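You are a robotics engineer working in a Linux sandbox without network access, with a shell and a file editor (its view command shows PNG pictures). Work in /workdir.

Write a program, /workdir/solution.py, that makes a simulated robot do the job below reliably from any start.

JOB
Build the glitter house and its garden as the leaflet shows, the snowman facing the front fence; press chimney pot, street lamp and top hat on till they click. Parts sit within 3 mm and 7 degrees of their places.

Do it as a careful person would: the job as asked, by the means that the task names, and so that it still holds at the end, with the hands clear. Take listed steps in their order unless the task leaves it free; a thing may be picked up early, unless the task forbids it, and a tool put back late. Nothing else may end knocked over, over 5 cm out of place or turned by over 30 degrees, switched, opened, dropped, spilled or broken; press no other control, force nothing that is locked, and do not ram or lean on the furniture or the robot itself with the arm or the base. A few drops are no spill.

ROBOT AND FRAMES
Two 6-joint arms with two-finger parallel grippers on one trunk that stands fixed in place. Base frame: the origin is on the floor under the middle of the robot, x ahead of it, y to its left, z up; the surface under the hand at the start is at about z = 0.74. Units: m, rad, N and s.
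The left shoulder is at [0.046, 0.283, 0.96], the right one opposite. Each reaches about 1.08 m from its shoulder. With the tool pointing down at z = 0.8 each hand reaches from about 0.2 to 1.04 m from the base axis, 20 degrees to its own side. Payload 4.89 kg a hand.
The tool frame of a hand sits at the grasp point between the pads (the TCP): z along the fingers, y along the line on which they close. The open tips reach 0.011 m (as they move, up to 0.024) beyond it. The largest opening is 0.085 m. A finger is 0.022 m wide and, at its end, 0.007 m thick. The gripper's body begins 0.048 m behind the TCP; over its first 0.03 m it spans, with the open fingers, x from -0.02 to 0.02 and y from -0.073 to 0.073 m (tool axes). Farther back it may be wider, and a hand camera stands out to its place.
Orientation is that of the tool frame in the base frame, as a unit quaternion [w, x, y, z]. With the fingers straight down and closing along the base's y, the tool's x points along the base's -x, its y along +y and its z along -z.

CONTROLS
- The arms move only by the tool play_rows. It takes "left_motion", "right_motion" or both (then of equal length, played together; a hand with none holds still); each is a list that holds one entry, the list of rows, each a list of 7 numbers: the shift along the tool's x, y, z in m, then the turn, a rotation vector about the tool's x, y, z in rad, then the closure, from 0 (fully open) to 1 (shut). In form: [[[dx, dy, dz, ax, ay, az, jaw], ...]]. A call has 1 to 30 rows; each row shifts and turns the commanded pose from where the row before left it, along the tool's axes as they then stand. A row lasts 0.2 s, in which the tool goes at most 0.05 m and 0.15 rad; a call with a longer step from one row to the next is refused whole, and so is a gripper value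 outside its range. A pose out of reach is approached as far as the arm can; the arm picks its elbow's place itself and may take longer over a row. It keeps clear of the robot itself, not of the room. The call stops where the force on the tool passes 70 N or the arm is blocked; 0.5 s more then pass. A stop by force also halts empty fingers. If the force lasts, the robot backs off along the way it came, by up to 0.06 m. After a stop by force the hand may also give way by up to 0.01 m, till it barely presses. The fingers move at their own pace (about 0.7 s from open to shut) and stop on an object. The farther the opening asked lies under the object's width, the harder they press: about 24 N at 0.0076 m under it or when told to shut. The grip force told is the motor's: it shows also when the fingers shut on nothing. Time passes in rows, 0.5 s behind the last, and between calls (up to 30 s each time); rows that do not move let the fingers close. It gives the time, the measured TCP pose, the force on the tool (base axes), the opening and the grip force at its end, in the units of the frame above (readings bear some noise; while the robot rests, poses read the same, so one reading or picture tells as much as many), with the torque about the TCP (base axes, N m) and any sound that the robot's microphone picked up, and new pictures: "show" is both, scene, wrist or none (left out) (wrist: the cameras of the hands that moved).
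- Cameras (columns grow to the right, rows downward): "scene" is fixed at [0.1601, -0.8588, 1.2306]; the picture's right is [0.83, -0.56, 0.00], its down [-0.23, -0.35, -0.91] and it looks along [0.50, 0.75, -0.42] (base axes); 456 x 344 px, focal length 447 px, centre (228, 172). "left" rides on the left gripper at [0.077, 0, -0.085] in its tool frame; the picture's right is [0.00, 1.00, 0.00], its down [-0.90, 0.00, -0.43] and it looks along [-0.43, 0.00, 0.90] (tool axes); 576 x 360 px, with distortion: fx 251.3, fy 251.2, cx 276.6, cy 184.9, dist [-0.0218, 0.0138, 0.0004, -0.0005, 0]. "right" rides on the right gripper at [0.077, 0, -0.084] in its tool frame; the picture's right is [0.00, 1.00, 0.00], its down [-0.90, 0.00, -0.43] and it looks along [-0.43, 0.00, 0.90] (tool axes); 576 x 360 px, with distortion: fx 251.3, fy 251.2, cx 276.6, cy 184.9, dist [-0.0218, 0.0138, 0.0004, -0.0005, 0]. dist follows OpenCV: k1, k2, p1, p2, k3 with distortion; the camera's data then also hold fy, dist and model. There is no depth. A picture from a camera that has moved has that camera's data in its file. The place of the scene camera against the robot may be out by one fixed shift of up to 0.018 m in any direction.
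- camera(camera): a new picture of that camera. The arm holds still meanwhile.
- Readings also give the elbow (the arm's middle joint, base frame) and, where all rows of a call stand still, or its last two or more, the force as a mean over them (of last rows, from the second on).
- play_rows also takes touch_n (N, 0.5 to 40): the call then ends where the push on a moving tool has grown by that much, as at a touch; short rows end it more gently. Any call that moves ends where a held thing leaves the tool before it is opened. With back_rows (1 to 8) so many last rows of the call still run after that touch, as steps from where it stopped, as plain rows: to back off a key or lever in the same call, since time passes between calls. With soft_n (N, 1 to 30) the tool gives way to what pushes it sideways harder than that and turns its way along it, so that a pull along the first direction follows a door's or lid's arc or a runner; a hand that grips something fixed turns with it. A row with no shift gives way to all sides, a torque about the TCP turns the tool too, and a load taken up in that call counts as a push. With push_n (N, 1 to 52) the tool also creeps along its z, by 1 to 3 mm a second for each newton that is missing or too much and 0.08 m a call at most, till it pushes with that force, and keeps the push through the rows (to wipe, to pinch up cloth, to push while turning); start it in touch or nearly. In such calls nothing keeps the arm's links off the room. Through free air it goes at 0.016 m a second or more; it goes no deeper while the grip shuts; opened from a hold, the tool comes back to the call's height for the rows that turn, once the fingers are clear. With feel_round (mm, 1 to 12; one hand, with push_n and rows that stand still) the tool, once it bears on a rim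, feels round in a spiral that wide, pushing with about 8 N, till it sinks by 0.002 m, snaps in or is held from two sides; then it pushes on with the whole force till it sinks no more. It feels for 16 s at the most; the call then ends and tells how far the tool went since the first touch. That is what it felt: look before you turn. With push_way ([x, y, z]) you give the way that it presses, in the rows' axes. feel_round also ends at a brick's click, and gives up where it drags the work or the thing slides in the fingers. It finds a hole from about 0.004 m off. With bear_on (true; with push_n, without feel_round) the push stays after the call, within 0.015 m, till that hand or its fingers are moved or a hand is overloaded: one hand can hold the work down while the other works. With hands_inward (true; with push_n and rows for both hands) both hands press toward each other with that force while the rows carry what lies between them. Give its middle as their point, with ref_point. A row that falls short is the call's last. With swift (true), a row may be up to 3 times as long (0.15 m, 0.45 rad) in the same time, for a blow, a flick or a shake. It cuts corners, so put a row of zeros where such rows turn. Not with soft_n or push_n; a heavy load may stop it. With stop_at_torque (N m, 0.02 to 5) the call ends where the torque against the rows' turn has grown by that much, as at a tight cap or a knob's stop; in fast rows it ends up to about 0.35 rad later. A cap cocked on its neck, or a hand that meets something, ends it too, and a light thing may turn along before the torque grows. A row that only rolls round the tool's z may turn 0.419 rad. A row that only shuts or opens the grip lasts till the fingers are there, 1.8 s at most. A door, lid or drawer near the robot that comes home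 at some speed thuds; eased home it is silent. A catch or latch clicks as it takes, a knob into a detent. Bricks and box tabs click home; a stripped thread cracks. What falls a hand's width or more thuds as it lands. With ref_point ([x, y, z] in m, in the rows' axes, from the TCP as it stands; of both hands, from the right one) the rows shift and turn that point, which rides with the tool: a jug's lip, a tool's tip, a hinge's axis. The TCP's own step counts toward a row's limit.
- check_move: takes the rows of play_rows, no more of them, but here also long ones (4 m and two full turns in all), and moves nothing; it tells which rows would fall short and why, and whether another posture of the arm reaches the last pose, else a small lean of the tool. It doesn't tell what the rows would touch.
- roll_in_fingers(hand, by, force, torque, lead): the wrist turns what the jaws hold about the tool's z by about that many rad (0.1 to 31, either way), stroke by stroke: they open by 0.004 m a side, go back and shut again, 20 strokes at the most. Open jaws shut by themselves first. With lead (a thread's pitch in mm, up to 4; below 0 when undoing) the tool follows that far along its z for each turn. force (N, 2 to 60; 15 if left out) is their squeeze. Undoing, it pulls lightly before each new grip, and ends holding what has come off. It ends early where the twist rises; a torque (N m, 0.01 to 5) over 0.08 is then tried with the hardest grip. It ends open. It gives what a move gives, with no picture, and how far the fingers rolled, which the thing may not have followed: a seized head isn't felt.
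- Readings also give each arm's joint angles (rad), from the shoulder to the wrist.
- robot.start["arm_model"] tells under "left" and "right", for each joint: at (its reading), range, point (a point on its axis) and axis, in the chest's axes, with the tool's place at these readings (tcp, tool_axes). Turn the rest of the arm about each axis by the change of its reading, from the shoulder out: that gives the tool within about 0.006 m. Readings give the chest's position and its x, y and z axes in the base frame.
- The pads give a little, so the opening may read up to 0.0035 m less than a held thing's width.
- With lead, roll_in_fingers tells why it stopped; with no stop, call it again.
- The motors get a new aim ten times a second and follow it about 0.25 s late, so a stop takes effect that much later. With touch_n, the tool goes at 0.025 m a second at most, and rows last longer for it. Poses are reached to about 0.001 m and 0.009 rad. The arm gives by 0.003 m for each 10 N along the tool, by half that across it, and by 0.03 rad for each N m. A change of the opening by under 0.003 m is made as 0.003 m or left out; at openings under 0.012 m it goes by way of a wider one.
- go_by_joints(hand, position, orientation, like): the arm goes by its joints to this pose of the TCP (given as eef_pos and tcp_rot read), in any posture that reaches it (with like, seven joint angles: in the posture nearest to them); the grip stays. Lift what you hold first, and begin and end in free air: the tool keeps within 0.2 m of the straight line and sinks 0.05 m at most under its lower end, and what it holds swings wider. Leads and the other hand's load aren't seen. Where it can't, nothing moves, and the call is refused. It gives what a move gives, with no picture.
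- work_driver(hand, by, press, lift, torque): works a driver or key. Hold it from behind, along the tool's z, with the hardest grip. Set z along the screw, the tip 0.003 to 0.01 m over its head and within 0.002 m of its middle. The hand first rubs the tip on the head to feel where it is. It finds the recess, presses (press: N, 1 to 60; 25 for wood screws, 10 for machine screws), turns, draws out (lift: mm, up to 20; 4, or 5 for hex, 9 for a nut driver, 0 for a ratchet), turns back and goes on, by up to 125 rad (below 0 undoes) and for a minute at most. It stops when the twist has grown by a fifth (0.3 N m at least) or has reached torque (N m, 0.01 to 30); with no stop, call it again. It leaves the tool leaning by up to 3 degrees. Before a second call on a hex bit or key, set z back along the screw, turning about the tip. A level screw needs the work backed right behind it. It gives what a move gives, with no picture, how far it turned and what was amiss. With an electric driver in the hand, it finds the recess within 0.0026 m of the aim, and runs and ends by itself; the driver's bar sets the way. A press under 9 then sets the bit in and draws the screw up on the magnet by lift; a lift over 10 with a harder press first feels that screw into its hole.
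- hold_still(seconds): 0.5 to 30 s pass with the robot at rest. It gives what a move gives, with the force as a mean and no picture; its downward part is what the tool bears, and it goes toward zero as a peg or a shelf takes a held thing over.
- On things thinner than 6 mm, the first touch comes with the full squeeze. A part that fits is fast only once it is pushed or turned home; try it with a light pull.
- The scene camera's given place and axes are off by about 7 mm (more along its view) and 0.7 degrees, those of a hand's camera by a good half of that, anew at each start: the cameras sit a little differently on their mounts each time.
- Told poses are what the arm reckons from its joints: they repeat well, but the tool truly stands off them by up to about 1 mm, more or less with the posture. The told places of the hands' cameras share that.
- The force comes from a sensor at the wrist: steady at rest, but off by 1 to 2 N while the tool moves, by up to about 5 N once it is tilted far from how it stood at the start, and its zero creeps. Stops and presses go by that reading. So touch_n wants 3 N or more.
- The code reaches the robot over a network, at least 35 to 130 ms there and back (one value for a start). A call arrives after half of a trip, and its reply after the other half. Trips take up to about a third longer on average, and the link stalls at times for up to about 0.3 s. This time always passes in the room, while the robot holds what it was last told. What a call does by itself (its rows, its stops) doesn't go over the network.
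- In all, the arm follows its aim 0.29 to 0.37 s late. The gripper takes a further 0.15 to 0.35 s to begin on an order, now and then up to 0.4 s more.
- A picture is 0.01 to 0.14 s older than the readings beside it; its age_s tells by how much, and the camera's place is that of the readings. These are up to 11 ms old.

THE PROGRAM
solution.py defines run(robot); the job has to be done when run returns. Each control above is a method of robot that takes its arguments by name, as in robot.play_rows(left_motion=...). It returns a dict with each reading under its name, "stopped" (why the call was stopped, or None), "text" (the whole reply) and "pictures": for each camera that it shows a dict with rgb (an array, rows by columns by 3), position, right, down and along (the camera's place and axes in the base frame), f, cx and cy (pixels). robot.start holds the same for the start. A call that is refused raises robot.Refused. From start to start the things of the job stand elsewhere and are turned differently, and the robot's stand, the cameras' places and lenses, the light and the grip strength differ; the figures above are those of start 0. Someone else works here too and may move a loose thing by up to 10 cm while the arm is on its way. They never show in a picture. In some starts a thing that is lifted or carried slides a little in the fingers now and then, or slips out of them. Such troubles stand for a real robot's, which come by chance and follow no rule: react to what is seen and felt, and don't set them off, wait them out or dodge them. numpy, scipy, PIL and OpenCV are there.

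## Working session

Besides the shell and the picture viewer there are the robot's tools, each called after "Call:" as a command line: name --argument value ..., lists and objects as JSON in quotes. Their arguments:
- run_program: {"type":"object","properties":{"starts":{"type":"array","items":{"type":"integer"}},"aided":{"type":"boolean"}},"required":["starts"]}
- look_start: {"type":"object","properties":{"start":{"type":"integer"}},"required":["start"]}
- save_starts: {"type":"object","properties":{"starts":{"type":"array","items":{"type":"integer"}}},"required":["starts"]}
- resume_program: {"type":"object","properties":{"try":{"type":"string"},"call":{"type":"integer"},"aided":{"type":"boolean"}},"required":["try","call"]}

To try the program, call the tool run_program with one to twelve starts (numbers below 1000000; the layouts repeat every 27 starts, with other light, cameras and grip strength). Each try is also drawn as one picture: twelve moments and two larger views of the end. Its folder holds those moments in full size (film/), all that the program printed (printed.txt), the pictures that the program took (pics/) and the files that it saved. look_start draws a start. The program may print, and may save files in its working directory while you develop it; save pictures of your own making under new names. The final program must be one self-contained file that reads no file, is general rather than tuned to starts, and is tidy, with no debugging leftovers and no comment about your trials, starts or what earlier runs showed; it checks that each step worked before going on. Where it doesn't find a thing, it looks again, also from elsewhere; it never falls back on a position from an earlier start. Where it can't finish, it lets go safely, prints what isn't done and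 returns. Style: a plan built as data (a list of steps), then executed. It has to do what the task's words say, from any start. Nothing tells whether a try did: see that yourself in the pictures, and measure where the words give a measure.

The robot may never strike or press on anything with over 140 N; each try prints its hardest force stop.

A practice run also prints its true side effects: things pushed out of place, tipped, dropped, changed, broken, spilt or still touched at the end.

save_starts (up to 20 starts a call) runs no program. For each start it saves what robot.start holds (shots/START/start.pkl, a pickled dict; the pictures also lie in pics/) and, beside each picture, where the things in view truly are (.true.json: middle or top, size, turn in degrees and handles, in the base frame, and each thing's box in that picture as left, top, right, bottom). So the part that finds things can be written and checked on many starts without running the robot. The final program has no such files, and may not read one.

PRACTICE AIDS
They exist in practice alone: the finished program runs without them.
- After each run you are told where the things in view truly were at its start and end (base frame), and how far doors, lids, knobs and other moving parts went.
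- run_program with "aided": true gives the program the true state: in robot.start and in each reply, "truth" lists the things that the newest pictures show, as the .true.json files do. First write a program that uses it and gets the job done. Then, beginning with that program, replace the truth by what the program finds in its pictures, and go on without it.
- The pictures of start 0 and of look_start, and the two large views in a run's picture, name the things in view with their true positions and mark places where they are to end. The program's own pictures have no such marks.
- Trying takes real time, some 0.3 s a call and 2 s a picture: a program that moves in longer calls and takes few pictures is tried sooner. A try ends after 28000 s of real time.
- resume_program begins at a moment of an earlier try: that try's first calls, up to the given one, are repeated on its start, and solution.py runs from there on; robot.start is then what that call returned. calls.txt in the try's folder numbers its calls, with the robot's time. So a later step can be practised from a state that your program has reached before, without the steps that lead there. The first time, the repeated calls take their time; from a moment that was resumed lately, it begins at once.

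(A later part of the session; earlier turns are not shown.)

```bash
cd /workdir && cat src/38_find.py src/40_relief.py src/50_hand.py
```

```text
# ---------------------------------------------------------------------------- finding the parts

Found = namedtuple("Found", "score frame")
NOTHING = Found(0.0, None)
FREE_FIT = np.r_[np.full(3, 6 * MM), np.full(3, 15 * DEG)]
LEVEL_FIT = np.array([4 * MM, 4 * MM, MM, 0.05 * DEG, 0.05 * DEG, 10 * DEG])
SLOT_FIT = np.r_[MM, 1.5 * MM, 0.05 * MM, np.full(3, 0.05 * DEG)]
HELD_FIT = np.array([1.5 * MM, 0.3 * MM, 3 * MM, 0.3 * DEG, 2 * DEG, 0.3 * DEG])
LEVELS = np.array([TABLE, BOARD, -9, RACK, 0]) * MM

# Degrees by which a part may lean on something, and by which a flat one may be rocked in its plane.
LEANS, ROCKS = (32, 62, 120, 148, 180), (18, 40, 90)


def best_of(found):
    return max(found, key=lambda one: one.score, default=NOTHING)


def blobs(image, blur):
    """How much the image peaks at each pixel, at this blur. Lines and edges count for little."""
    soft = cv2.GaussianBlur(image, (0, 0), blur)
    xx, yy, xy = (cv2.Sobel(soft, -1, *way, scale=blur ** 2 / 4) for way in ((2, 0), (0, 2), (1, 1)))
    return np.maximum(-(xx + yy) / 2 - 0.7 * np.hypot((xx - yy) / 2, xy), 0)


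def colour_spots(sights, kind, xs, ys, count):
    """Places in a stretch of the kit frame at which the pictures agree on the part's key colour."""
    key, radius = KINDS[kind].key, KINDS[kind].radius * MM
    cell = max(3 * MM, radius / 4)
    heights = np.arange(TABLE * MM + min(radius / 2, 6 * MM), 0.055, 2 * cell)
    places = np.stack([flat_grid(pose(), np.arange(*xs, cell), np.arange(*ys, cell), z)
                       for z in heights])
    flat = places.reshape(-1, places.shape[2], 3)
    votes, seen = np.zeros((2, *flat.shape[:2]))
    for sight in sights:
        view = sight.view
        blur = 0.7 * radius * view.focal[0] / np.linalg.norm(flat.mean((0, 1)) - sight.eye[:3, 3])
        pixels = view.project(flat, sight.eye)
        free = sight.free(pixels, sight.distance(flat) + 4 * MM)
        free &= view.sample(sight.unclaimed, pixels) > 0.5
        votes += free * view.sample(np.sqrt(blobs(sight.telltale(key), blur)), pixels)
        seen += free
    votes = (votes / np.maximum(seen + 0.5, 2.5)).reshape(places.shape[:3])
    spots, least = [], max(0.05, 0.45 * votes.max())
    while len(spots) < count and votes.max() > least:
        spots.append(places[np.unravel_index(votes.argmax(), votes.shape)])
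        votes[np.linalg.norm(places[..., :2] - spots[-1][:2], axis=-1) < 8 * MM + 1.5 * radius] = 0
    return spots


def key_centre(kind):
    return UP * np.mean([piece.corners[:, 2].mean() for piece in SHAPES[kind]
                         if piece.colour == KINDS[kind].key])


def resting_poses(kind, spot):
    """The ways in which the part may rest or lean with its key colour over the spot."""
    tilts, turns, centre = KINDS[kind].tilts, KINDS[kind].turns, key_centre(kind)
    on_plate = np.all((spot[:2] > PLATE.low[:2]) & (spot[:2] < PLATE.high[:2]))
    leans = [lean for lean in LEANS if lean < max(tilts) or kind in PANELS]
    attitudes = [pitched(tilt * DEG) for tilt in (*tilts, *leans)]
    attitudes += [turn([rock * DEG, 0, 0]) for rock in ROCKS if kind in PANELS]
    for attitude in attitudes:
        span = 360 if abs(attitude[2, 2]) < 0.999 else 360 // turns if turns else 1
        for yaw in range(0, span, 12 if kind == "fence" else 20):
            axes = yawed(yaw * DEG) @ attitude
            frame = pose(spot - axes @ centre, axes)
            yield raised(frame, (0 if on_plate else BOARD * MM) - lowest(kind, frame))


def judged(sights, kind, frame, found_share):
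    score, share = likeness(sights, kind, frame)
    return Found(float(score[0] * min(1, share[0] / 0.4) * (0.4 + 0.6 * found_share)), frame)


def climbed(sights, kind, frame):
    """The best match near a pose, reached by trying ever smaller turns and shifts."""
    cube = np.array(list(itertools.product(range(-2, 3), repeat=3)))
    best = Found(-1, frame)
    for size, axis, sign in itertools.product((8, 5, 3, 2), np.eye(3), (1, -1)):
        shifts = cube * size / 5 * MM
        tried = best.frame @ spun_about(pose(), MIDDLES[kind], axis * sign * size * DEG)
        scores = likeness(sights, kind, tried, shifts)[0]
        best = best_of([best, Found(scores.max(), shifted(tried, shifts[scores.argmax()]))])
    return best.frame


def settled(sights, kind, frame):
    """Fits the part freely and then, where that explains the pictures as well, as resting level."""
    if kind == "fence":
        frame = climbed(sights, kind, frame)
    wide = {"roof": (12, 9, 6, 4, 3), "fence": ()}.get(kind, (6, 4, 3))
    frame, share = refine(sights, kind, frame, FREE_FIT, reaches=(*wide, 2, 2))
    free = judged(sights, kind, frame, share)
    tilt = min(np.array(KINDS[kind].tilts) * DEG, key=lambda t: abs(t - tilt_of(frame)))
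    lean = unit(np.cross(UP, frame[:3, 2])) * (tilt - tilt_of(frame))
    level = spun_about(frame, middle_of(kind, frame), lean)
    drop = min(LEVELS - lowest(kind, level), key=abs)
    if abs(drop) > 3 * MM or np.linalg.norm(lean) * MIDDLES[kind][2] > 2.5 * MM:
        return free
    level, level_share = refine(sights, kind, raised(level, drop), LEVEL_FIT, reaches=(3, 2, 2))
    return judged(sights, kind, level, level_share) if level_share > share - 0.08 else free


def faced(sights, snowman):
    """The snowman spun about its own axis till its nose lies where the pictures show it, and then
    finely till its buttons and eyes do."""
    spun = [snowman @ pose(axes=yawed(angle * DEG)) for angle in range(0, 360, 8)]
    nose = best_of(Found(likeness(sights, "snowman", frame, only="clay")[0][0], frame)
                   for frame in spun)
    score, rough = settled(sights, "snowman", nose.frame)
    angles = np.arange(-12, 12.1, 0.5)
    spun = [rough @ pose(axes=yawed(angle * DEG)) for angle in angles]
    places, outward = carry_all(spun, COALS), unit(COALS * [1, 1, 0]) @ rough[:3, :3].T
    dark = -0.02 * (angles / 12) ** 2
    for sight in sights:
        pixels = sight.view.project(places)
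        light = sight.view.sample(sight.view.soft, pixels, smooth=True).mean(2)
        facing = np.sum(unit(sight.eye[:3, 3] - places.mean(0)) * outward, 1)
        shown = sight.free(pixels, sight.distance(places)).all(0) * np.maximum(facing - 0.15, 0)
        dark += (1 - light / (light.max(0) + 0.01)) @ shown
    return Found(score, spun[dark.argmax()])


def righted(sights, wall):
    """A side wall is nearly square, so the other ways round are tried for its tab."""
    centre = UP * SHAPES["side wall"][1].corners[:, 2].mean()
    turned = (wall.frame @ spun_about(pose(), centre, [angle * DEG, 0, 0]) for angle in (90, 180, 270))
    rival = best_of(settled(sights, "side wall", frame) for frame in turned)
    return rival if rival.score > 1.03 * wall.score else wall


def recognise(sights, kind, spots):
    """The part's best explanations of the pictures near the spots, best first."""
    reach = (7 + 0.6 * KINDS[kind].radius) * MM
    steps = np.linspace(-reach, reach, 15)
    shifts = np.array([(x, y, z * MM) for x in steps for y in steps for z in (-9, 0, 9)])
    rough = {}
    for number, spot in enumerate(spots):
        for frame in resting_poses(kind, spot):
            score, share = likeness(sights, kind, frame, shifts)
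            score *= np.minimum(1, share / 0.4)
            group = number, round(tilt_of(frame), 1), round(heading(frame) / 2)
            if score.max() > rough.get(group, NOTHING).score:
                rough[group] = Found(score.max(), shifted(frame, shifts[score.argmax()]))
    best = sorted(rough.values(), key=lambda found: -found.score)[:5]
    fitted = [settled(sights, kind, one.frame) for one in best if one.score > 0.6 * best[0].score]
    return sorted(fitted, key=lambda found: -found.score)


def in_slot(sights, kind, slot):
    """How well the pictures show the flat part standing in the slot, and where exactly."""
    return judged(sights, kind, *refine(sights, kind, slot, SLOT_FIT, reaches=(3, 2, 2)))


def overlaps(kind, frame, parts):
    inner = middle_of(kind, frame) + 0.6 * (carry(frame, part_skin(kind)) - middle_of(kind, frame))
    inside = [piece.distance(carry(inverse(part.frame), inner)) < 2 * MM
              for part in parts for piece in part.pieces if piece.colour != "wood"]
    return np.mean(np.any(inside or [[False]], 0)) > 0.3


def seen_in_hand(sight, kind, frame):
    """Where a held part is now, given where it was; it may have slid or turned between the pads."""
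    closing, fingerway = sight.view.tool[:3, 1:3].T
    axes = np.stack([unit(np.cross(closing, UP)), closing, unit(UP - closing * closing[2])], 1)
    ways = [-UP, fingerway] if angle_between(-UP, fingerway) > 15 * DEG else [-UP]
    guesses = [frame] + [shifted(frame, way * slide * MM) for way in ways for slide in (4, 8, 12, 16)]
    guesses += [spun_about(frame, middle_of(kind, frame), closing * angle * DEG)
                for angle in (-16, -8, 8, 16)]
    fits = [judged([sight], kind, *refine([sight], kind, guess, HELD_FIT, axes, reaches=(4, 3, 2, 2)))
            for guess in guesses]
    best = best_of(fits)
    return best if best.score > 1.15 * fits[0].score else fits[0]


# ---------------------------------------------------------------------------- room to move

MAP_CORNER, MAP_SIZE = np.array([-240, -640]), np.array([560, 1240])
MOST_ROOM = 12


def map_cells(points):
    return np.clip(np.rint(points[..., :2] / MM).astype(int) - MAP_CORNER, 0, MAP_SIZE - 1)


def painted(heights, bodies):
    """A map of heights, one cell to the millimetre, with the bodies added."""
    heights = heights.copy()
    for body, piece in ((body, piece) for body in bodies for piece in body.pieces):
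        corners = carry(body.frame, piece.corners)
        (x0, y0), (x1, y1) = map_cells(corners.min(0)), map_cells(corners.max(0)) + 1
        spots = (np.mgrid[x0:x1, y0:y1].reshape(2, -1).T + MAP_CORNER) * MM
        sky = corners.mean(0) + 1000 * UP
        depth = first_hits([piece], body.frame, sky, np.c_[spots, np.zeros(len(spots))] - sky)[1]
        window = heights[x0:x1, y0:y1]
        window[:] = np.maximum(window, (sky[2] * (1 - depth)).reshape(window.shape))
    return heights


@functools.lru_cache(None)
def bare_heights():
    return painted(np.full(MAP_SIZE, -0.5, np.float32), FIXTURES)


def afloat(kind, frame):
    """The pose, raised where it would have the part slightly sunk into the bench."""
    points = carry(frame, CORNERS[kind])
    sunk = np.max(bare_heights()[tuple(map_cells(points).T)] - points[:, 2])
    return raised(frame, sunk) if 0 < sunk < 3.5 * MM else frame


class Relief:
    """The bench as seen from above, and the same grown by one millimetre after another."""

    def __init__(self, parts):
        self.parts, self.heights = parts, painted(bare_heights(), parts)
        self.layers = np.empty((MOST_ROOM, *MAP_SIZE), np.float16)
        grown = self.heights + np.float32(MM)
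        for i in range(MOST_ROOM):
            kernel = cv2.getStructuringElement(cv2.MORPH_CROSS if i % 2 else cv2.MORPH_RECT, (3, 3))
            self.layers[i] = grown = cv2.dilate(grown, kernel) + np.float32(0.25 * MM)

    def depth(self, points, layer=None):
        """How far the points lie under the relief."""
        x, y = np.moveaxis(map_cells(points), -1, 0)
        return (self.heights if layer is None else self.layers[layer])[x, y] - points[..., 2]

    def room(self, points):
        """How many whole millimetres each set of points stays clear, on any vertical way."""
        room = np.full(points.shape[:-1], MOST_ROOM)
        near = self.depth(points, -1) > 0
        x, y = map_cells(points[near]).T
        room[near] = np.sum(self.layers[:, x, y] < points[near][:, 2], 0)
        return room.min(-1)

    def bears(self, kind, frame):
        """Whether the part could be resting there: over the table, on or against something."""
        middle = middle_of(kind, frame)
        sunk = bare_heights()[tuple(map_cells(middle))] - middle[2]
        return (-0.2 < sunk < 4 * MM and lowest(kind, frame) > (TABLE - 6) * MM
                and self.depth(carry(frame, part_skin(kind)), 2).max() > -5 * MM)

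    def lift(self, tools, skin):
        """By how much the tool poses have to rise for the skin to pass over everything."""
        return max(0.0, self.depth(carry_all(tools, skin), -1).max() + 10 * MM)

    def free_spots(self, count):
        """Places on the board, at the side of the loose parts, that are far from anything."""
        bare = abs(self.heights - BOARD * MM) < MM
        bare[:, map_cells(np.zeros(3))[1]:] = False
        edge, tall = (cv2.distanceTransform(mask.astype(np.uint8), cv2.DIST_L2, 5)
                      for mask in (bare, self.heights < 3 * MM))
        openness = np.minimum(edge, 30) + np.minimum(tall, 80) * (edge > 18)
        for _ in range(count):
            x, y = np.unravel_index(openness.argmax(), openness.shape)
            if edge[x, y] > 18:
                yield np.array([*(MAP_CORNER + (x, y)), BOARD]) * MM
            cv2.circle(openness, (int(y), int(x)), 45, 0, -1)


# ---------------------------------------------------------------------------- the arms

LENS = np.array([0.077, 0, -0.085])
LENS_ALONG = unit([-0.43, 0, 0.903])
LENS_DOWN = unit([-0.903, 0, -0.43])


def tool_axes(yaw, tilt=0.0):
    """The tool turned about the vertical, its fingers tilted away from its camera's side."""
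    return yawed(yaw) @ pitched(-tilt) @ DOWN


def viewing(target, yaw, tilt, distance, height=-0.25):
    """The tool pose from which the camera sees the target at this height in its picture."""
    axes = tool_axes(yaw, tilt)
    return pose(target - axes @ (LENS + unit(LENS_ALONG + height * LENS_DOWN) * distance), axes)


class Arm:
    """The kinematics of one arm."""

    def __init__(self, start, side, base):
        model = start["arm_model"][side]
        chest = base @ pose(start["chest position"], np.array(start["chest axes"]).T)
        self.used = [i for i, axis in enumerate(model["axis"]) if any(axis)]
        self.home = np.array(model["at"])[self.used]
        self.limits = np.array(model["range"])[self.used]
        self.points = carry(chest, np.array(model["point"])[self.used])
        self.axes = unit(np.array(model["axis"])[self.used] @ chest[:3, :3].T)
        self.tool = chest @ pose(model["tcp"], np.array(model["tool_axes"]).T)

    def forward(self, joints):
        """The tool's pose, and each joint's place and axis."""
        moved, points, axes = np.eye(4), [], []
        for point, axis, angle in zip(self.points, self.axes, joints - self.home):
            points.append(carry(moved, point))
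            axes.append(moved[:3, :3] @ axis)
            moved = moved @ spun_about(pose(), point, axis * angle)
        return moved @ self.tool, np.array(points), np.array(axes)

    def bearing(self, place):
        """The direction of the arm's plane when the tool is at this place."""
        reach = place[:2] - self.points[0, :2]
        offset = (self.tool[:3, 3] - self.points[0]) @ self.axes[1]
        sideways = np.clip(offset / np.linalg.norm(reach), -1, 1)
        return math.atan2(reach[1], reach[0]) - math.asin(sideways)

    def angles(self, tool):
        """The tool's lean (two numbers) and its roll, counted as the wrist can reach it."""
        lean = swing(-UP, tool[:3, 2])
        roll = heading(turn(-lean) @ tool[:3, :3] @ DOWN)
        bearing = self.bearing(tool[:3, 3] - tool[:3, 2] * 0.24)
        return np.array([lean[0], lean[1], bearing + wrapped(roll - bearing)])

    def between(self, a, b, step, turn_step=0.12):
        """Poses after a up to b, along a straight line and without wrapping the wrist."""
        first, change = self.angles(a), self.angles(b) - self.angles(a)
        way = b[:3, 3] - a[:3, 3]
        count = max(1, math.ceil(np.linalg.norm(way) / step),
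                    math.ceil((np.linalg.norm(change[:2]) + abs(change[2])) / turn_step))
        poses = []
        for share in np.arange(1, count + 1) / count:
            lean_x, lean_y, roll = first + change * share
            poses.append(pose(a[:3, 3] + way * share, turn([lean_x, lean_y, 0]) @ tool_axes(roll)))
        return poses

    def solve(self, tool):
        """Whether the arm reaches the tool pose with ease."""
        joints = self.home.copy()
        stages = self.between(self.tool, tool, 0.2, 0.6)
        for goal in stages + [tool] * 4:
            now, points, axes = self.forward(joints)
            miss = np.r_[goal[:3, 3] - now[:3, 3], turn_vector(goal[:3, :3] @ now[:3, :3].T)]
            rates = np.c_[np.cross(axes, now[:3, 3] - points), axes].T
            change = np.linalg.solve(rates.T @ rates + 1e-4 * np.eye(6), rates.T @ miss)
            joints += change / max(1.0, abs(change).max())
        inside = np.all((joints > self.limits[:, 0] + 0.12) & (joints < self.limits[:, 1] - 0.12))
        return bool(inside and abs(miss).max() < 2 * MM and abs(math.sin(joints[4])) > 0.35)


class Hand:
    """Moves one hand and keeps its latest readings."""

    def __init__(self, robot, side):
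        self.robot, self.side, self.camera = robot, side, Camera()
        self.sign = 1 if side == "left" else -1
        self.base = pose()
        self.arm = Arm(robot.start, side, self.base)
        self.jaw, self.holding, self.clicked = 0.0, False, False
        self.reach, self.barred = {}, []
        self.read(robot.start)
        self.aim = self.now

    def work_in(self, frame):
        """From now on all poses are given in this frame."""
        self.base, self.aim, self.now = (inverse(frame) @ p for p in (self.base, self.aim, self.now))
        self.arm, self.reach = Arm(self.robot.start, self.side, self.base), {}

    def parking(self):
        return self.base @ pose([0.38, 0.55 * self.sign, 1.1], DOWN)

    def read(self, reply):
        w, x, y, z = reply[self.side + "_tcp_rot"]
        axes = Rotation.from_quat([x, y, z, w]).as_matrix()
        self.now = self.base @ pose(reply[self.side + "_eef_pos"], axes)
        self.gap = reply[self.side + "_finger_gap"]
        self.force = np.array(reply[self.side + "_ft_force"])
        self.clicked |= any(sound in str(reply.get("heard")) for sound in ("snap", "click"))

    def view(self):
        picture = self.robot.camera(camera=self.side)["pictures"][self.side]
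        return View(picture, self.camera, self.base, self.now, self.gap)

    def motion(self, poses):
        """The rows that take the commanded pose through the poses."""
        steps = [inverse(a) @ b for a, b in zip([self.aim, *poses], poses)]
        rows = [[float(v) for v in (*s[:3, 3], *turn_vector(s[:3, :3]), self.jaw)] for s in steps]
        return {self.side + "_motion": [rows]}

    def strain(self, tool):
        """A small cost for a wrist that is rolled far round."""
        return 0.04 * (1 + unit(tool[:2, 1]) @ [0, -1])

    def reaches(self, tool):
        key = (*np.rint(tool[:3, 3] / 0.04), *np.rint(tool[:3, :3] * 30).ravel())
        if key not in self.reach:
            self.reach[key] = self.arm.solve(tool)
        near = (apart(tool, barred) for barred in self.barred)
        return self.reach[key] and not any(way < 0.05 and angle < 0.35 for way, angle in near)

    def confirms(self, tool):
        """Asks the robot whether the arm keeps clear of its body there, with some room to spare."""
        spare = shifted(tool, 15 * MM * unit((self.base - tool)[:3, 3]))
        poses = [*self.arm.between(self.aim, raised(spare, 0.08), 0.25, 0.6), spare]
        if "fall short" in self.robot.check_move(**self.motion(poses))["text"]:
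            self.barred.append(tool)
            return False
        return True

    def play(self, poses, **options):
        """Takes the commanded pose through the poses, a row each. Returns why it stopped."""
        for first in range(0, len(poses), 30):
            batch = poses[first:first + 30]
            reply = self.robot.play_rows(**self.motion(batch), **options)
            self.read(reply)
            self.track_aim(batch, reply["stopped"], options)
            if self.holding and (reply["stopped"] or not self.pinches()):
                self.check_hold()
            if reply["stopped"]:
                return reply["stopped"]
        return None

    def pinches(self):
        """Whether something keeps the fingers from closing as far as they were told."""
        return self.gap > (1 - self.jaw) * FULL_GAP + 1.4 * MM

    def check_hold(self):
        """Makes sure that the part is still held, if only by a narrower place than before."""
        for tighter in (0, 5 * MM):
            self.jaw = min(1.0, self.jaw + tighter / FULL_GAP)
            self.read(self.robot.play_rows(**self.motion([self.aim] * 3)))
            if self.pinches():
                return
        self.holding = False
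        raise Trouble(f"the part left the {self.side} hand")

    def track_aim(self, batch, stopped, options):
        """Keeps the idea of the commanded pose in step with where the tool turns out to be."""
        way = -UP if "push_n" in options else unit(batch[-1][:3, 3] - self.aim[:3, 3])
        self.aim = batch[-1]
        if stopped or "push_n" in options:
            self.aim = shifted(self.aim, way * ((self.now - self.aim)[:3, 3] @ way))
        miss = (self.now - self.aim)[:3, 3]
        twist = turn_vector(self.now[:3, :3] @ self.aim[:3, :3].T)
        reset = "soft_n" in options or "measured" in (stopped or "")
        if reset or np.linalg.norm(miss) > 2.5 * MM or np.linalg.norm(twist) > 1.5 * DEG:
            self.aim = self.now
        elif way.any() and not options:
            self.aim = pose(self.aim[:3, 3] + 0.25 * miss, turn(0.15 * twist) @ self.aim[:3, :3])

    def move(self, goal, step=0.04):
        """Goes to the goal in a straight line through free air."""
        for slack in (2 * MM, 2 * MM, 3.5 * MM):
            stopped = self.play(self.arm.between(self.aim, goal, step))
            if stopped:
                raise Trouble(f"the {self.side} hand was stopped: {stopped}")
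            if abs(self.now - goal)[:3, 3].max() < slack and abs(self.now - goal).max() < 15 * slack:
                return
        self.barred.append(goal)
        raise Trouble(f"the {self.side} hand cannot reach its goal")

    def feel_to(self, goal, step=2 * MM, **options):
        """Goes toward the goal till it touches something. Returns whether it did."""
        return bool(self.play(self.arm.between(self.aim, goal, step), touch_n=4, **options))

    def reach_down(self, width):
        """Sinks till the fingertips will just clear the floor once they have closed to the width."""
        start = self.aim
        growth = (tip_reach(width) - tip_reach(self.gap)) * -start[2, 2] + 0.5 * MM
        if self.feel_to(raised(start, -growth - 3.5 * MM), MM):
            self.move(raised(self.aim, growth))
        else:
            self.move(raised(start, -3 * MM))

    def lift_off(self):
        """Lifts the held part clear, giving way where it sticks in a slot."""
        top = self.now[2, 3] + 12 * MM
        for give in ({}, {"soft_n": 1.5}, {"soft_n": 1.5}):
            if give:
                self.play([self.aim] * 6, **give)
            if not self.feel_to(raised(self.aim, top - self.aim[2, 3]), **give):
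                return
        raise Trouble("it is stuck")

    def push(self, force, **options):
        """Presses straight down for a moment."""
        way = [float(v) for v in -UP @ self.aim[:3, :3]]
        self.play([self.aim] * 5, push_n=force, push_way=way, **options)

    def open_to(self, gap):
        self.holding = False
        self.jaw = float(np.clip(1 - gap / FULL_GAP, 0, 1))
        self.play([self.aim])

    def travel(self, goal, relief, load=np.zeros((0, 3)), opening=None):
        """Goes to the goal: straight up as far as needed, across, and straight down."""
        gaps = {whole_mm(self.gap), whole_mm(self.gap if opening is None else opening)}
        sagging = load - 10 * MM * UP @ goal[:3, :3]
        skin = np.vstack([load, sagging, *map(hand_skin, gaps)])
        ends = [raised(p, relief.lift([p], skin)) for p in (self.aim, goal)]
        extra = relief.lift(self.arm.between(*ends, 0.012), skin)
        first, last = (raised(p, extra) for p in ends)
        pace = 0.03 if self.holding else 0.04
        if first[2, 3] > self.aim[2, 3] + 2 * MM:
            self.move(first, step=0.012)
        if opening is not None:
            self.open_to(opening)
        if last[2, 3] > goal[2, 3] + 2 * MM:
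            self.move(last, pace)
            self.move(goal, step=0.012)
        else:
            self.move(goal, pace)
```

```bash
cd /workdir && cat src/60_plan.py src/65_steps.py
```

```text
# ---------------------------------------------------------------------------- planning the moves

Berth = namedtuple("Berth", "cost tool opening")
Move = namedtuple("Move", "cost width held take leave")
NO_BERTH = Berth(math.inf, None, None)
NO_MOVE = Move(math.inf, None, None, None, None)
MOST_COST, DEAD_END = 14, 9
PICK_MARGINS, PLACE_MARGINS = (3, 4, 6, 9), (3, 5, 8)

# Somewhere to take a part to, with a guess at what it will cost to go on from there.
Stop = namedtuple("Stop", "cost frame fit aside", defaults=((0, 0),))


@functools.lru_cache(None)
def grips(kind):
    """The ways to hold a part: their costs, widths (mm) and tool poses in the part's frame."""
    found = []
    for rank, (width, ways, half, bottom, top) in enumerate(HOLDS[kind]):
        patch = lattice((-half, bottom), (half, top), 1).reshape(-1, 2)
        step, most = (2, 130) if half < 5 else (5, 50)
        stances = [pose(axes=yawed(way * DEG)) for way in ways]
        if ways is ENDS:
            most, stances = 0, [pose(MIDDLES[kind], turn([way * DEG, 0, 0])) for way in ways]
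        for pitch in range(-most, most + 1, 10):
            axes = tool_axes(0, pitch * DEG)
            across, along = (patch @ axes[::2, ::2]).T
            sideways = 1.5 * step * np.arange(-12, 13) + across.mean()
            for x, tip in itertools.product(sideways, np.arange(along.max() + 6, along.min(), -step)):
                touched = (abs(across - x) < PAD_HALF / MM - 2) & (along < tip - 1) & (along > tip - 30)
                if touched.sum() < 4:
                    continue
                spread = math.sqrt(12 * (across[touched].var() + along[touched].var()))
                cost = (0.3 * rank + (6 / spread) ** 2 + ((across[touched].mean() - x) / 20) ** 2
                        + (patch[touched, 0].mean() / 35) ** 2 + (tip - along[touched].max() > 8) * 0.1)
                tool = pose(axes @ [x * MM, 0, tip * MM - tip_reach(width * MM)], axes)
                found += [(cost, width, stance @ tool) for stance in stances]
    return [np.array(column) for column in zip(*found)]


@functools.lru_cache(None)
def grips_cleanly(kind, index):
    """Whether the hand touches the part only where this grip means it to."""
    _, widths, tools = grips(kind)
    skin = carry(tools[index], hand_skin(int(widths[index]) + 4))
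    plays = (-2, 2) if kind == "street lamp" and abs(tools[index][2, 1]) < 0.5 else (0,)
    return clearance(skin, [Body(SHAPES[kind], pose(UP * play * MM)) for play in plays], 2 * MM) > 1.2 * MM


def felt_depth(kind, frame):
    """How much deeper than by sight alone the fingers get beside the part by feeling for the floor.
    Only a flat part that lies on its face needs that."""
    return 2 * MM if kind in PANELS and abs(frame[2, 0]) > 0.8 else 0


def by_edges(kind, held):
    """Whether a part at this pose in the tool frame is a flat one that is held by its edges."""
    return kind in PANELS and abs(held[1, 1]) > 0.5


def stance_costs(tools):
    """Prefers an upright hand whose jaws close level."""
    lean = np.arccos(np.clip(-tools[..., 2, 2], -1, 1)) / DEG
    cost = 0.4 * (lean / 60) ** 2 + 3 * tools[..., 2, 1] ** 2
    return np.where((lean < 68) & (abs(tools[..., 2, 1]) < 0.4), cost, math.inf)


def best_berth(hand, reliefs, tools, width, margins):
    """Of some tool poses, the one that leaves most room for the jaws: when they are opened by one
    of the margins in the first relief, and when they are closed to the width in the second."""
    costs = stance_costs(tools)
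    tools, costs, options = tools[np.isfinite(costs)], costs[np.isfinite(costs)], []
    closed = reliefs[1].room(carry_all(tools, hand_skin(width)))
    tools, costs, closed = tools[closed > 0], costs[closed > 0], closed[closed > 0]
    for opening in {min(width + 2 * margin, whole_mm(FULL_GAP)) for margin in margins}:
        skin = hand_skin(opening) + UP * (tip_reach(width * MM) - tip_reach(opening * MM))
        rooms = np.minimum(reliefs[0].room(carry_all(tools, skin)), closed + 1)
        options += [Berth(cost + 4 / room ** 2 + 0.002 * (opening - width) + hand.strain(tool),
                          tool, opening * MM) for tool, cost, room in zip(tools, costs, rooms) if room]
    options.sort(key=lambda berth: berth.cost)
    return next((berth for berth in options if hand.reaches(berth.tool)), NO_BERTH)


class Stand:
    """A part at one place in the relief of the others, with the room that each grip has there.
    The jaws may stand askew by some degrees, and then turn the part as they close."""

    def __init__(self, hand, kind, frame, others, margins, skews=(0,)):
        frame = raised(frame, felt_depth(kind, frame) * (margins is PICK_MARGINS))
        self.hand, self.kind, self.margins = hand, kind, margins
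        self.relief, self.rest = Relief([*others.parts, Body(SHAPES[kind], frame)]), others
        frames = [equivalents(kind, spun_about(frame, middle_of(kind, frame), UP * skew * DEG))
                  for skew in skews]
        self.tools = np.vstack(frames)[None] @ grips(kind)[2][:, None]
        self.least_costs = stance_costs(self.tools).min(1) + 0.1
        self.berths = {}

    def berth(self, index):
        if index not in self.berths:
            self.berths[index] = best_berth(self.hand, (self.relief, self.rest), self.tools[index],
                                            int(grips(self.kind)[1][index]), self.margins)
        return self.berths[index]


def cheapest_move(source, target, limit, whim):
    """The cheapest grip under the limit that suits both stands; whim stirs the choice a little."""
    costs, widths, tools = grips(source.kind)
    costs = costs + whim * np.random.default_rng().random(len(costs))
    bounds = costs + source.least_costs + target.least_costs
    best = NO_MOVE._replace(cost=limit)
    for index in np.argsort(bounds):
        if bounds[index] >= best.cost:
            break
        if grips_cleanly(source.kind, index):
            cost = costs[index] + source.berth(index).cost
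            if cost + target.least_costs[index] < best.cost > cost + target.berth(index).cost:
                best = Move(cost + target.berth(index).cost, widths[index] * MM, inverse(tools[index]),
                            source.berth(index), target.berth(index))
    return best if best.take else NO_MOVE


def best_move(source, target, limit, whim):
    """The cheapest move under the limit whose ends the robot confirms to be in reach."""
    while True:
        move = cheapest_move(source, target, limit, whim)
        if not move.take or all(source.hand.confirms(end.tool) for end in (move.take, move.leave)):
            return move
        source.berths, target.berths = {}, {}


def best_route(source, stops, whim):
    """The stop that costs least in all, and the move to it. Where a flat part would be laid down,
    the move that takes it on from there is worked out too."""
    def stand(frame, margins):
        return Stand(source.hand, source.kind, frame, source.rest, margins)

    ends = [(stop.cost, stand(stop.frame, PLACE_MARGINS)) for stop in stops
            if source.kind in PANELS and stop.fit is SLOT]
    limit, best = math.inf, (None, NO_MOVE)
    for stop in stops:
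        if limit - stop.cost > 1:
            target = stand(raised(stop.frame, stop.fit.spare * MM), PLACE_MARGINS)
            move, extra = best_move(source, target, min(limit - stop.cost, MOST_COST), whim), 0
            if move.take and ends and stop.fit is REST:
                rest, extra = stand(stop.frame, PICK_MARGINS), DEAD_END
                for cost, end in ends:
                    head = (cost > 0) * 1.5 - 2
                    extra = min(extra, head + best_move(rest, end, extra - head, 0).cost)
            if move.cost + stop.cost + max(extra, 0) < limit:
                limit, best = move.cost + stop.cost + max(extra, 0) - 0.2, (stop, move)
    return best


def pushes(hand, kind, frame, others):
    """Level strokes of the shut fingers that push the part some way over free ground: their costs,
    first tool poses and ways."""
    middle, points = middle_of(kind, frame), carry(frame, part_skin(kind))
    relief, inner = Relief([*others.parts, Body(SHAPES[kind], frame)]), 0.8 * points + 0.2 * middle
    for angle in range(0, 360, 15):
        way, across = yawed(angle * DEG).T[:2]
        free = list(itertools.takewhile(
            lambda far: others.depth(inner + far * way).max() < 0 and (middle + far * way)[0] > -0.1,
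            np.arange(5, 51, 5) * MM))
        along = (points - middle) @ way
        behind = along.min() - 17 * MM
        for yaw, tilt in itertools.product(range(0, 360, 30) if len(free) > 2 else (), (0, 20, -20)):
            tool = pose(middle + behind * way, tool_axes(yaw * DEG, tilt * DEG))
            skin = carry(tool, hand_skin(0))
            path = skin + np.arange(0, free[-1] - behind, 6 * MM)[:, None, None] * way
            rise = max(relief.depth(skin, 1).max(), others.depth(path, 1).max())
            met = (abs((points - middle) @ across) < 6 * MM) & (points[:, 2] > skin[:, 2].min() + rise + MM)
            if met.sum() > 3 and hand.reaches(raised(tool, rise)):
                cost = abs(tilt) / 100 + hand.strain(tool) + 10 * (rise - free[-1])
                yield cost, raised(tool, rise), way * (min(along[met].min(), 0) + free[-1] - behind)


def viewpoints(hand, kind, frame, others):
    """Two tool poses that show much of the part from well apart; the snowman from its front."""
    relief, rest = Relief([*others, Body(SHAPES[kind], frame)]), Relief(others)
    middle, points = middle_of(kind, frame), carry(frame, part_skin(kind))
    nearest = 0.125 + 1.6 * np.linalg.norm(points - middle, axis=1).max()
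    options = []
    for yaw, tilt in itertools.product(range(-140, 141, 20), (5, 25, 38)):
        for distance in nearest + np.arange(0, 0.2, 0.025):
            tool = viewing(middle, yaw * DEG, tilt * DEG, distance)
            if not relief.lift([tool], hand_skin(whole_mm(hand.gap))):
                way = unit(carry(tool, LENS) - middle)
                lines = points[:, None] + np.outer(np.arange(0.012, 0.14, 0.004), way)
                seen = points[np.all(rest.depth(lines) < 0, 1) & (points[:, 2] > BOARD * MM)]
                area = len(np.unique(np.rint(np.cross(seen, way) / (6 * MM)), axis=0))
                if kind == "snowman":
                    area *= 0.1 + max(0, -way @ frame[:3, 0])
                options.append((area / distance * (1 - hand.strain(tool)), way, tool))
                break
    options = [option for option in options if hand.reaches(option[2])]
    pairs = itertools.combinations(options, 2)
    best = max(pairs, key=lambda p: p[0][0] * p[1][0] * angle_between(p[0][1], p[1][1]) ** 2,
               default=())
    return sorted((tool for _, _, tool in best), key=lambda tool: abs(tool - hand.aim).sum())


# ---------------------------------------------------------------------------- the leaflet's steps

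# How a part goes into its place: how deep (mm), the shifts (mm) and turns (degrees) at which to try
# for the way in, whether to feel round for it, whether it clicks, and how far (mm) from its place
# it may then be seen. A part that is only laid down may be let go with some height (mm) to spare.
Fit = namedtuple("Fit", "depth probes feels clicks slack spare", defaults=(0,))
ROUND_ABOUT = sorted(((1.7 * (i + j / 2), 1.47 * j, 0) for i in range(-3, 4) for j in range(-3, 4)),
                     key=lambda p: (round(math.hypot(*p), 1), math.atan2(*p[:2])))
SLOT = Fit(9, ((0, 0, 0), (1.5, 1.5, 0), (-1.5, -1.5, 0)), True, False, 4.5)
PEG = Fit(8, tuple(ROUND_ABOUT[:19]), False, True, 4.5)
TO_AND_FRO = ((0, 0, 0), *((side * x, 0, spin) for x, spin in (
    (0.9, 0), (1.8, 0), (0.5, 0.9), (0.5, -0.9), (1.4, 0.9), (1.4, -0.9), (2.8, 0)) for side in (1, -1)))
RIDGE = Fit(8, TO_AND_FRO, False, False, 3)
REST = Fit(4, ((0, 0, 0),), False, False, 0, 2.5)

# The part's foot goes to place (mm) and yaw (degrees) on the plate, or on another part. It comes
# down aside of that (mm) where it has to get past something.
Step = namedtuple("Step", "name kind side fit place yaw on aside", defaults=(0, None, (0, 0)))
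PLAN = [
    Step("tea light", "tea light", "right", SLOT, (40, 30, -9)),
    Step("right wall", "side wall", "left", SLOT, (40, -4.5, -9), yaw=90),
    Step("left wall", "side wall", "left", SLOT, (40, 64.5, -9), yaw=90),
    Step("door gable", "door gable", "left", SLOT, (10, 30, -9), aside=(-4, 0)),
    Step("back gable", "back gable", "left", SLOT, (70, 30, -9), aside=(4, 0)),
    Step("roof", "roof", "right", RIDGE, (40, 30, 40.8)),
    Step("chimney pot", "chimney pot", "right", PEG, (0, 0, 70), on="roof"),
    Step("tall tree", "tall tree", "right", SLOT, (64, -50, -9)),
    Step("back tree", "small tree", "right", SLOT, (64, -110, -9)),
    Step("left tree", "small tree", "right", SLOT, (-4, 96, -9), aside=(-3, 5)),
    Step("street lamp", "street lamp", "right", PEG, (*LAMP_PEG, 0)),
    Step("snowman", "snowman", "right", SLOT, (-4, -76, -9)),
    Step("top hat", "top hat", "right", PEG, (0, 0, 51), on="snowman"),
    Step("gate", "gate", "left", SLOT, (-64, 30, -9)),
    Step("right fence", "fence", "left", SLOT, (-64, -83, -9)),
    Step("middle fence", "fence", "left", SLOT, (-64, -24, -9)),
    Step("left fence", "fence", "left", SLOT, (-64, 84, -9)),
    Step("side fence", "fence", "left", SLOT, (-28, -127, -9), yaw=90),
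]
STEPS = {step.name: step for step in PLAN}
```

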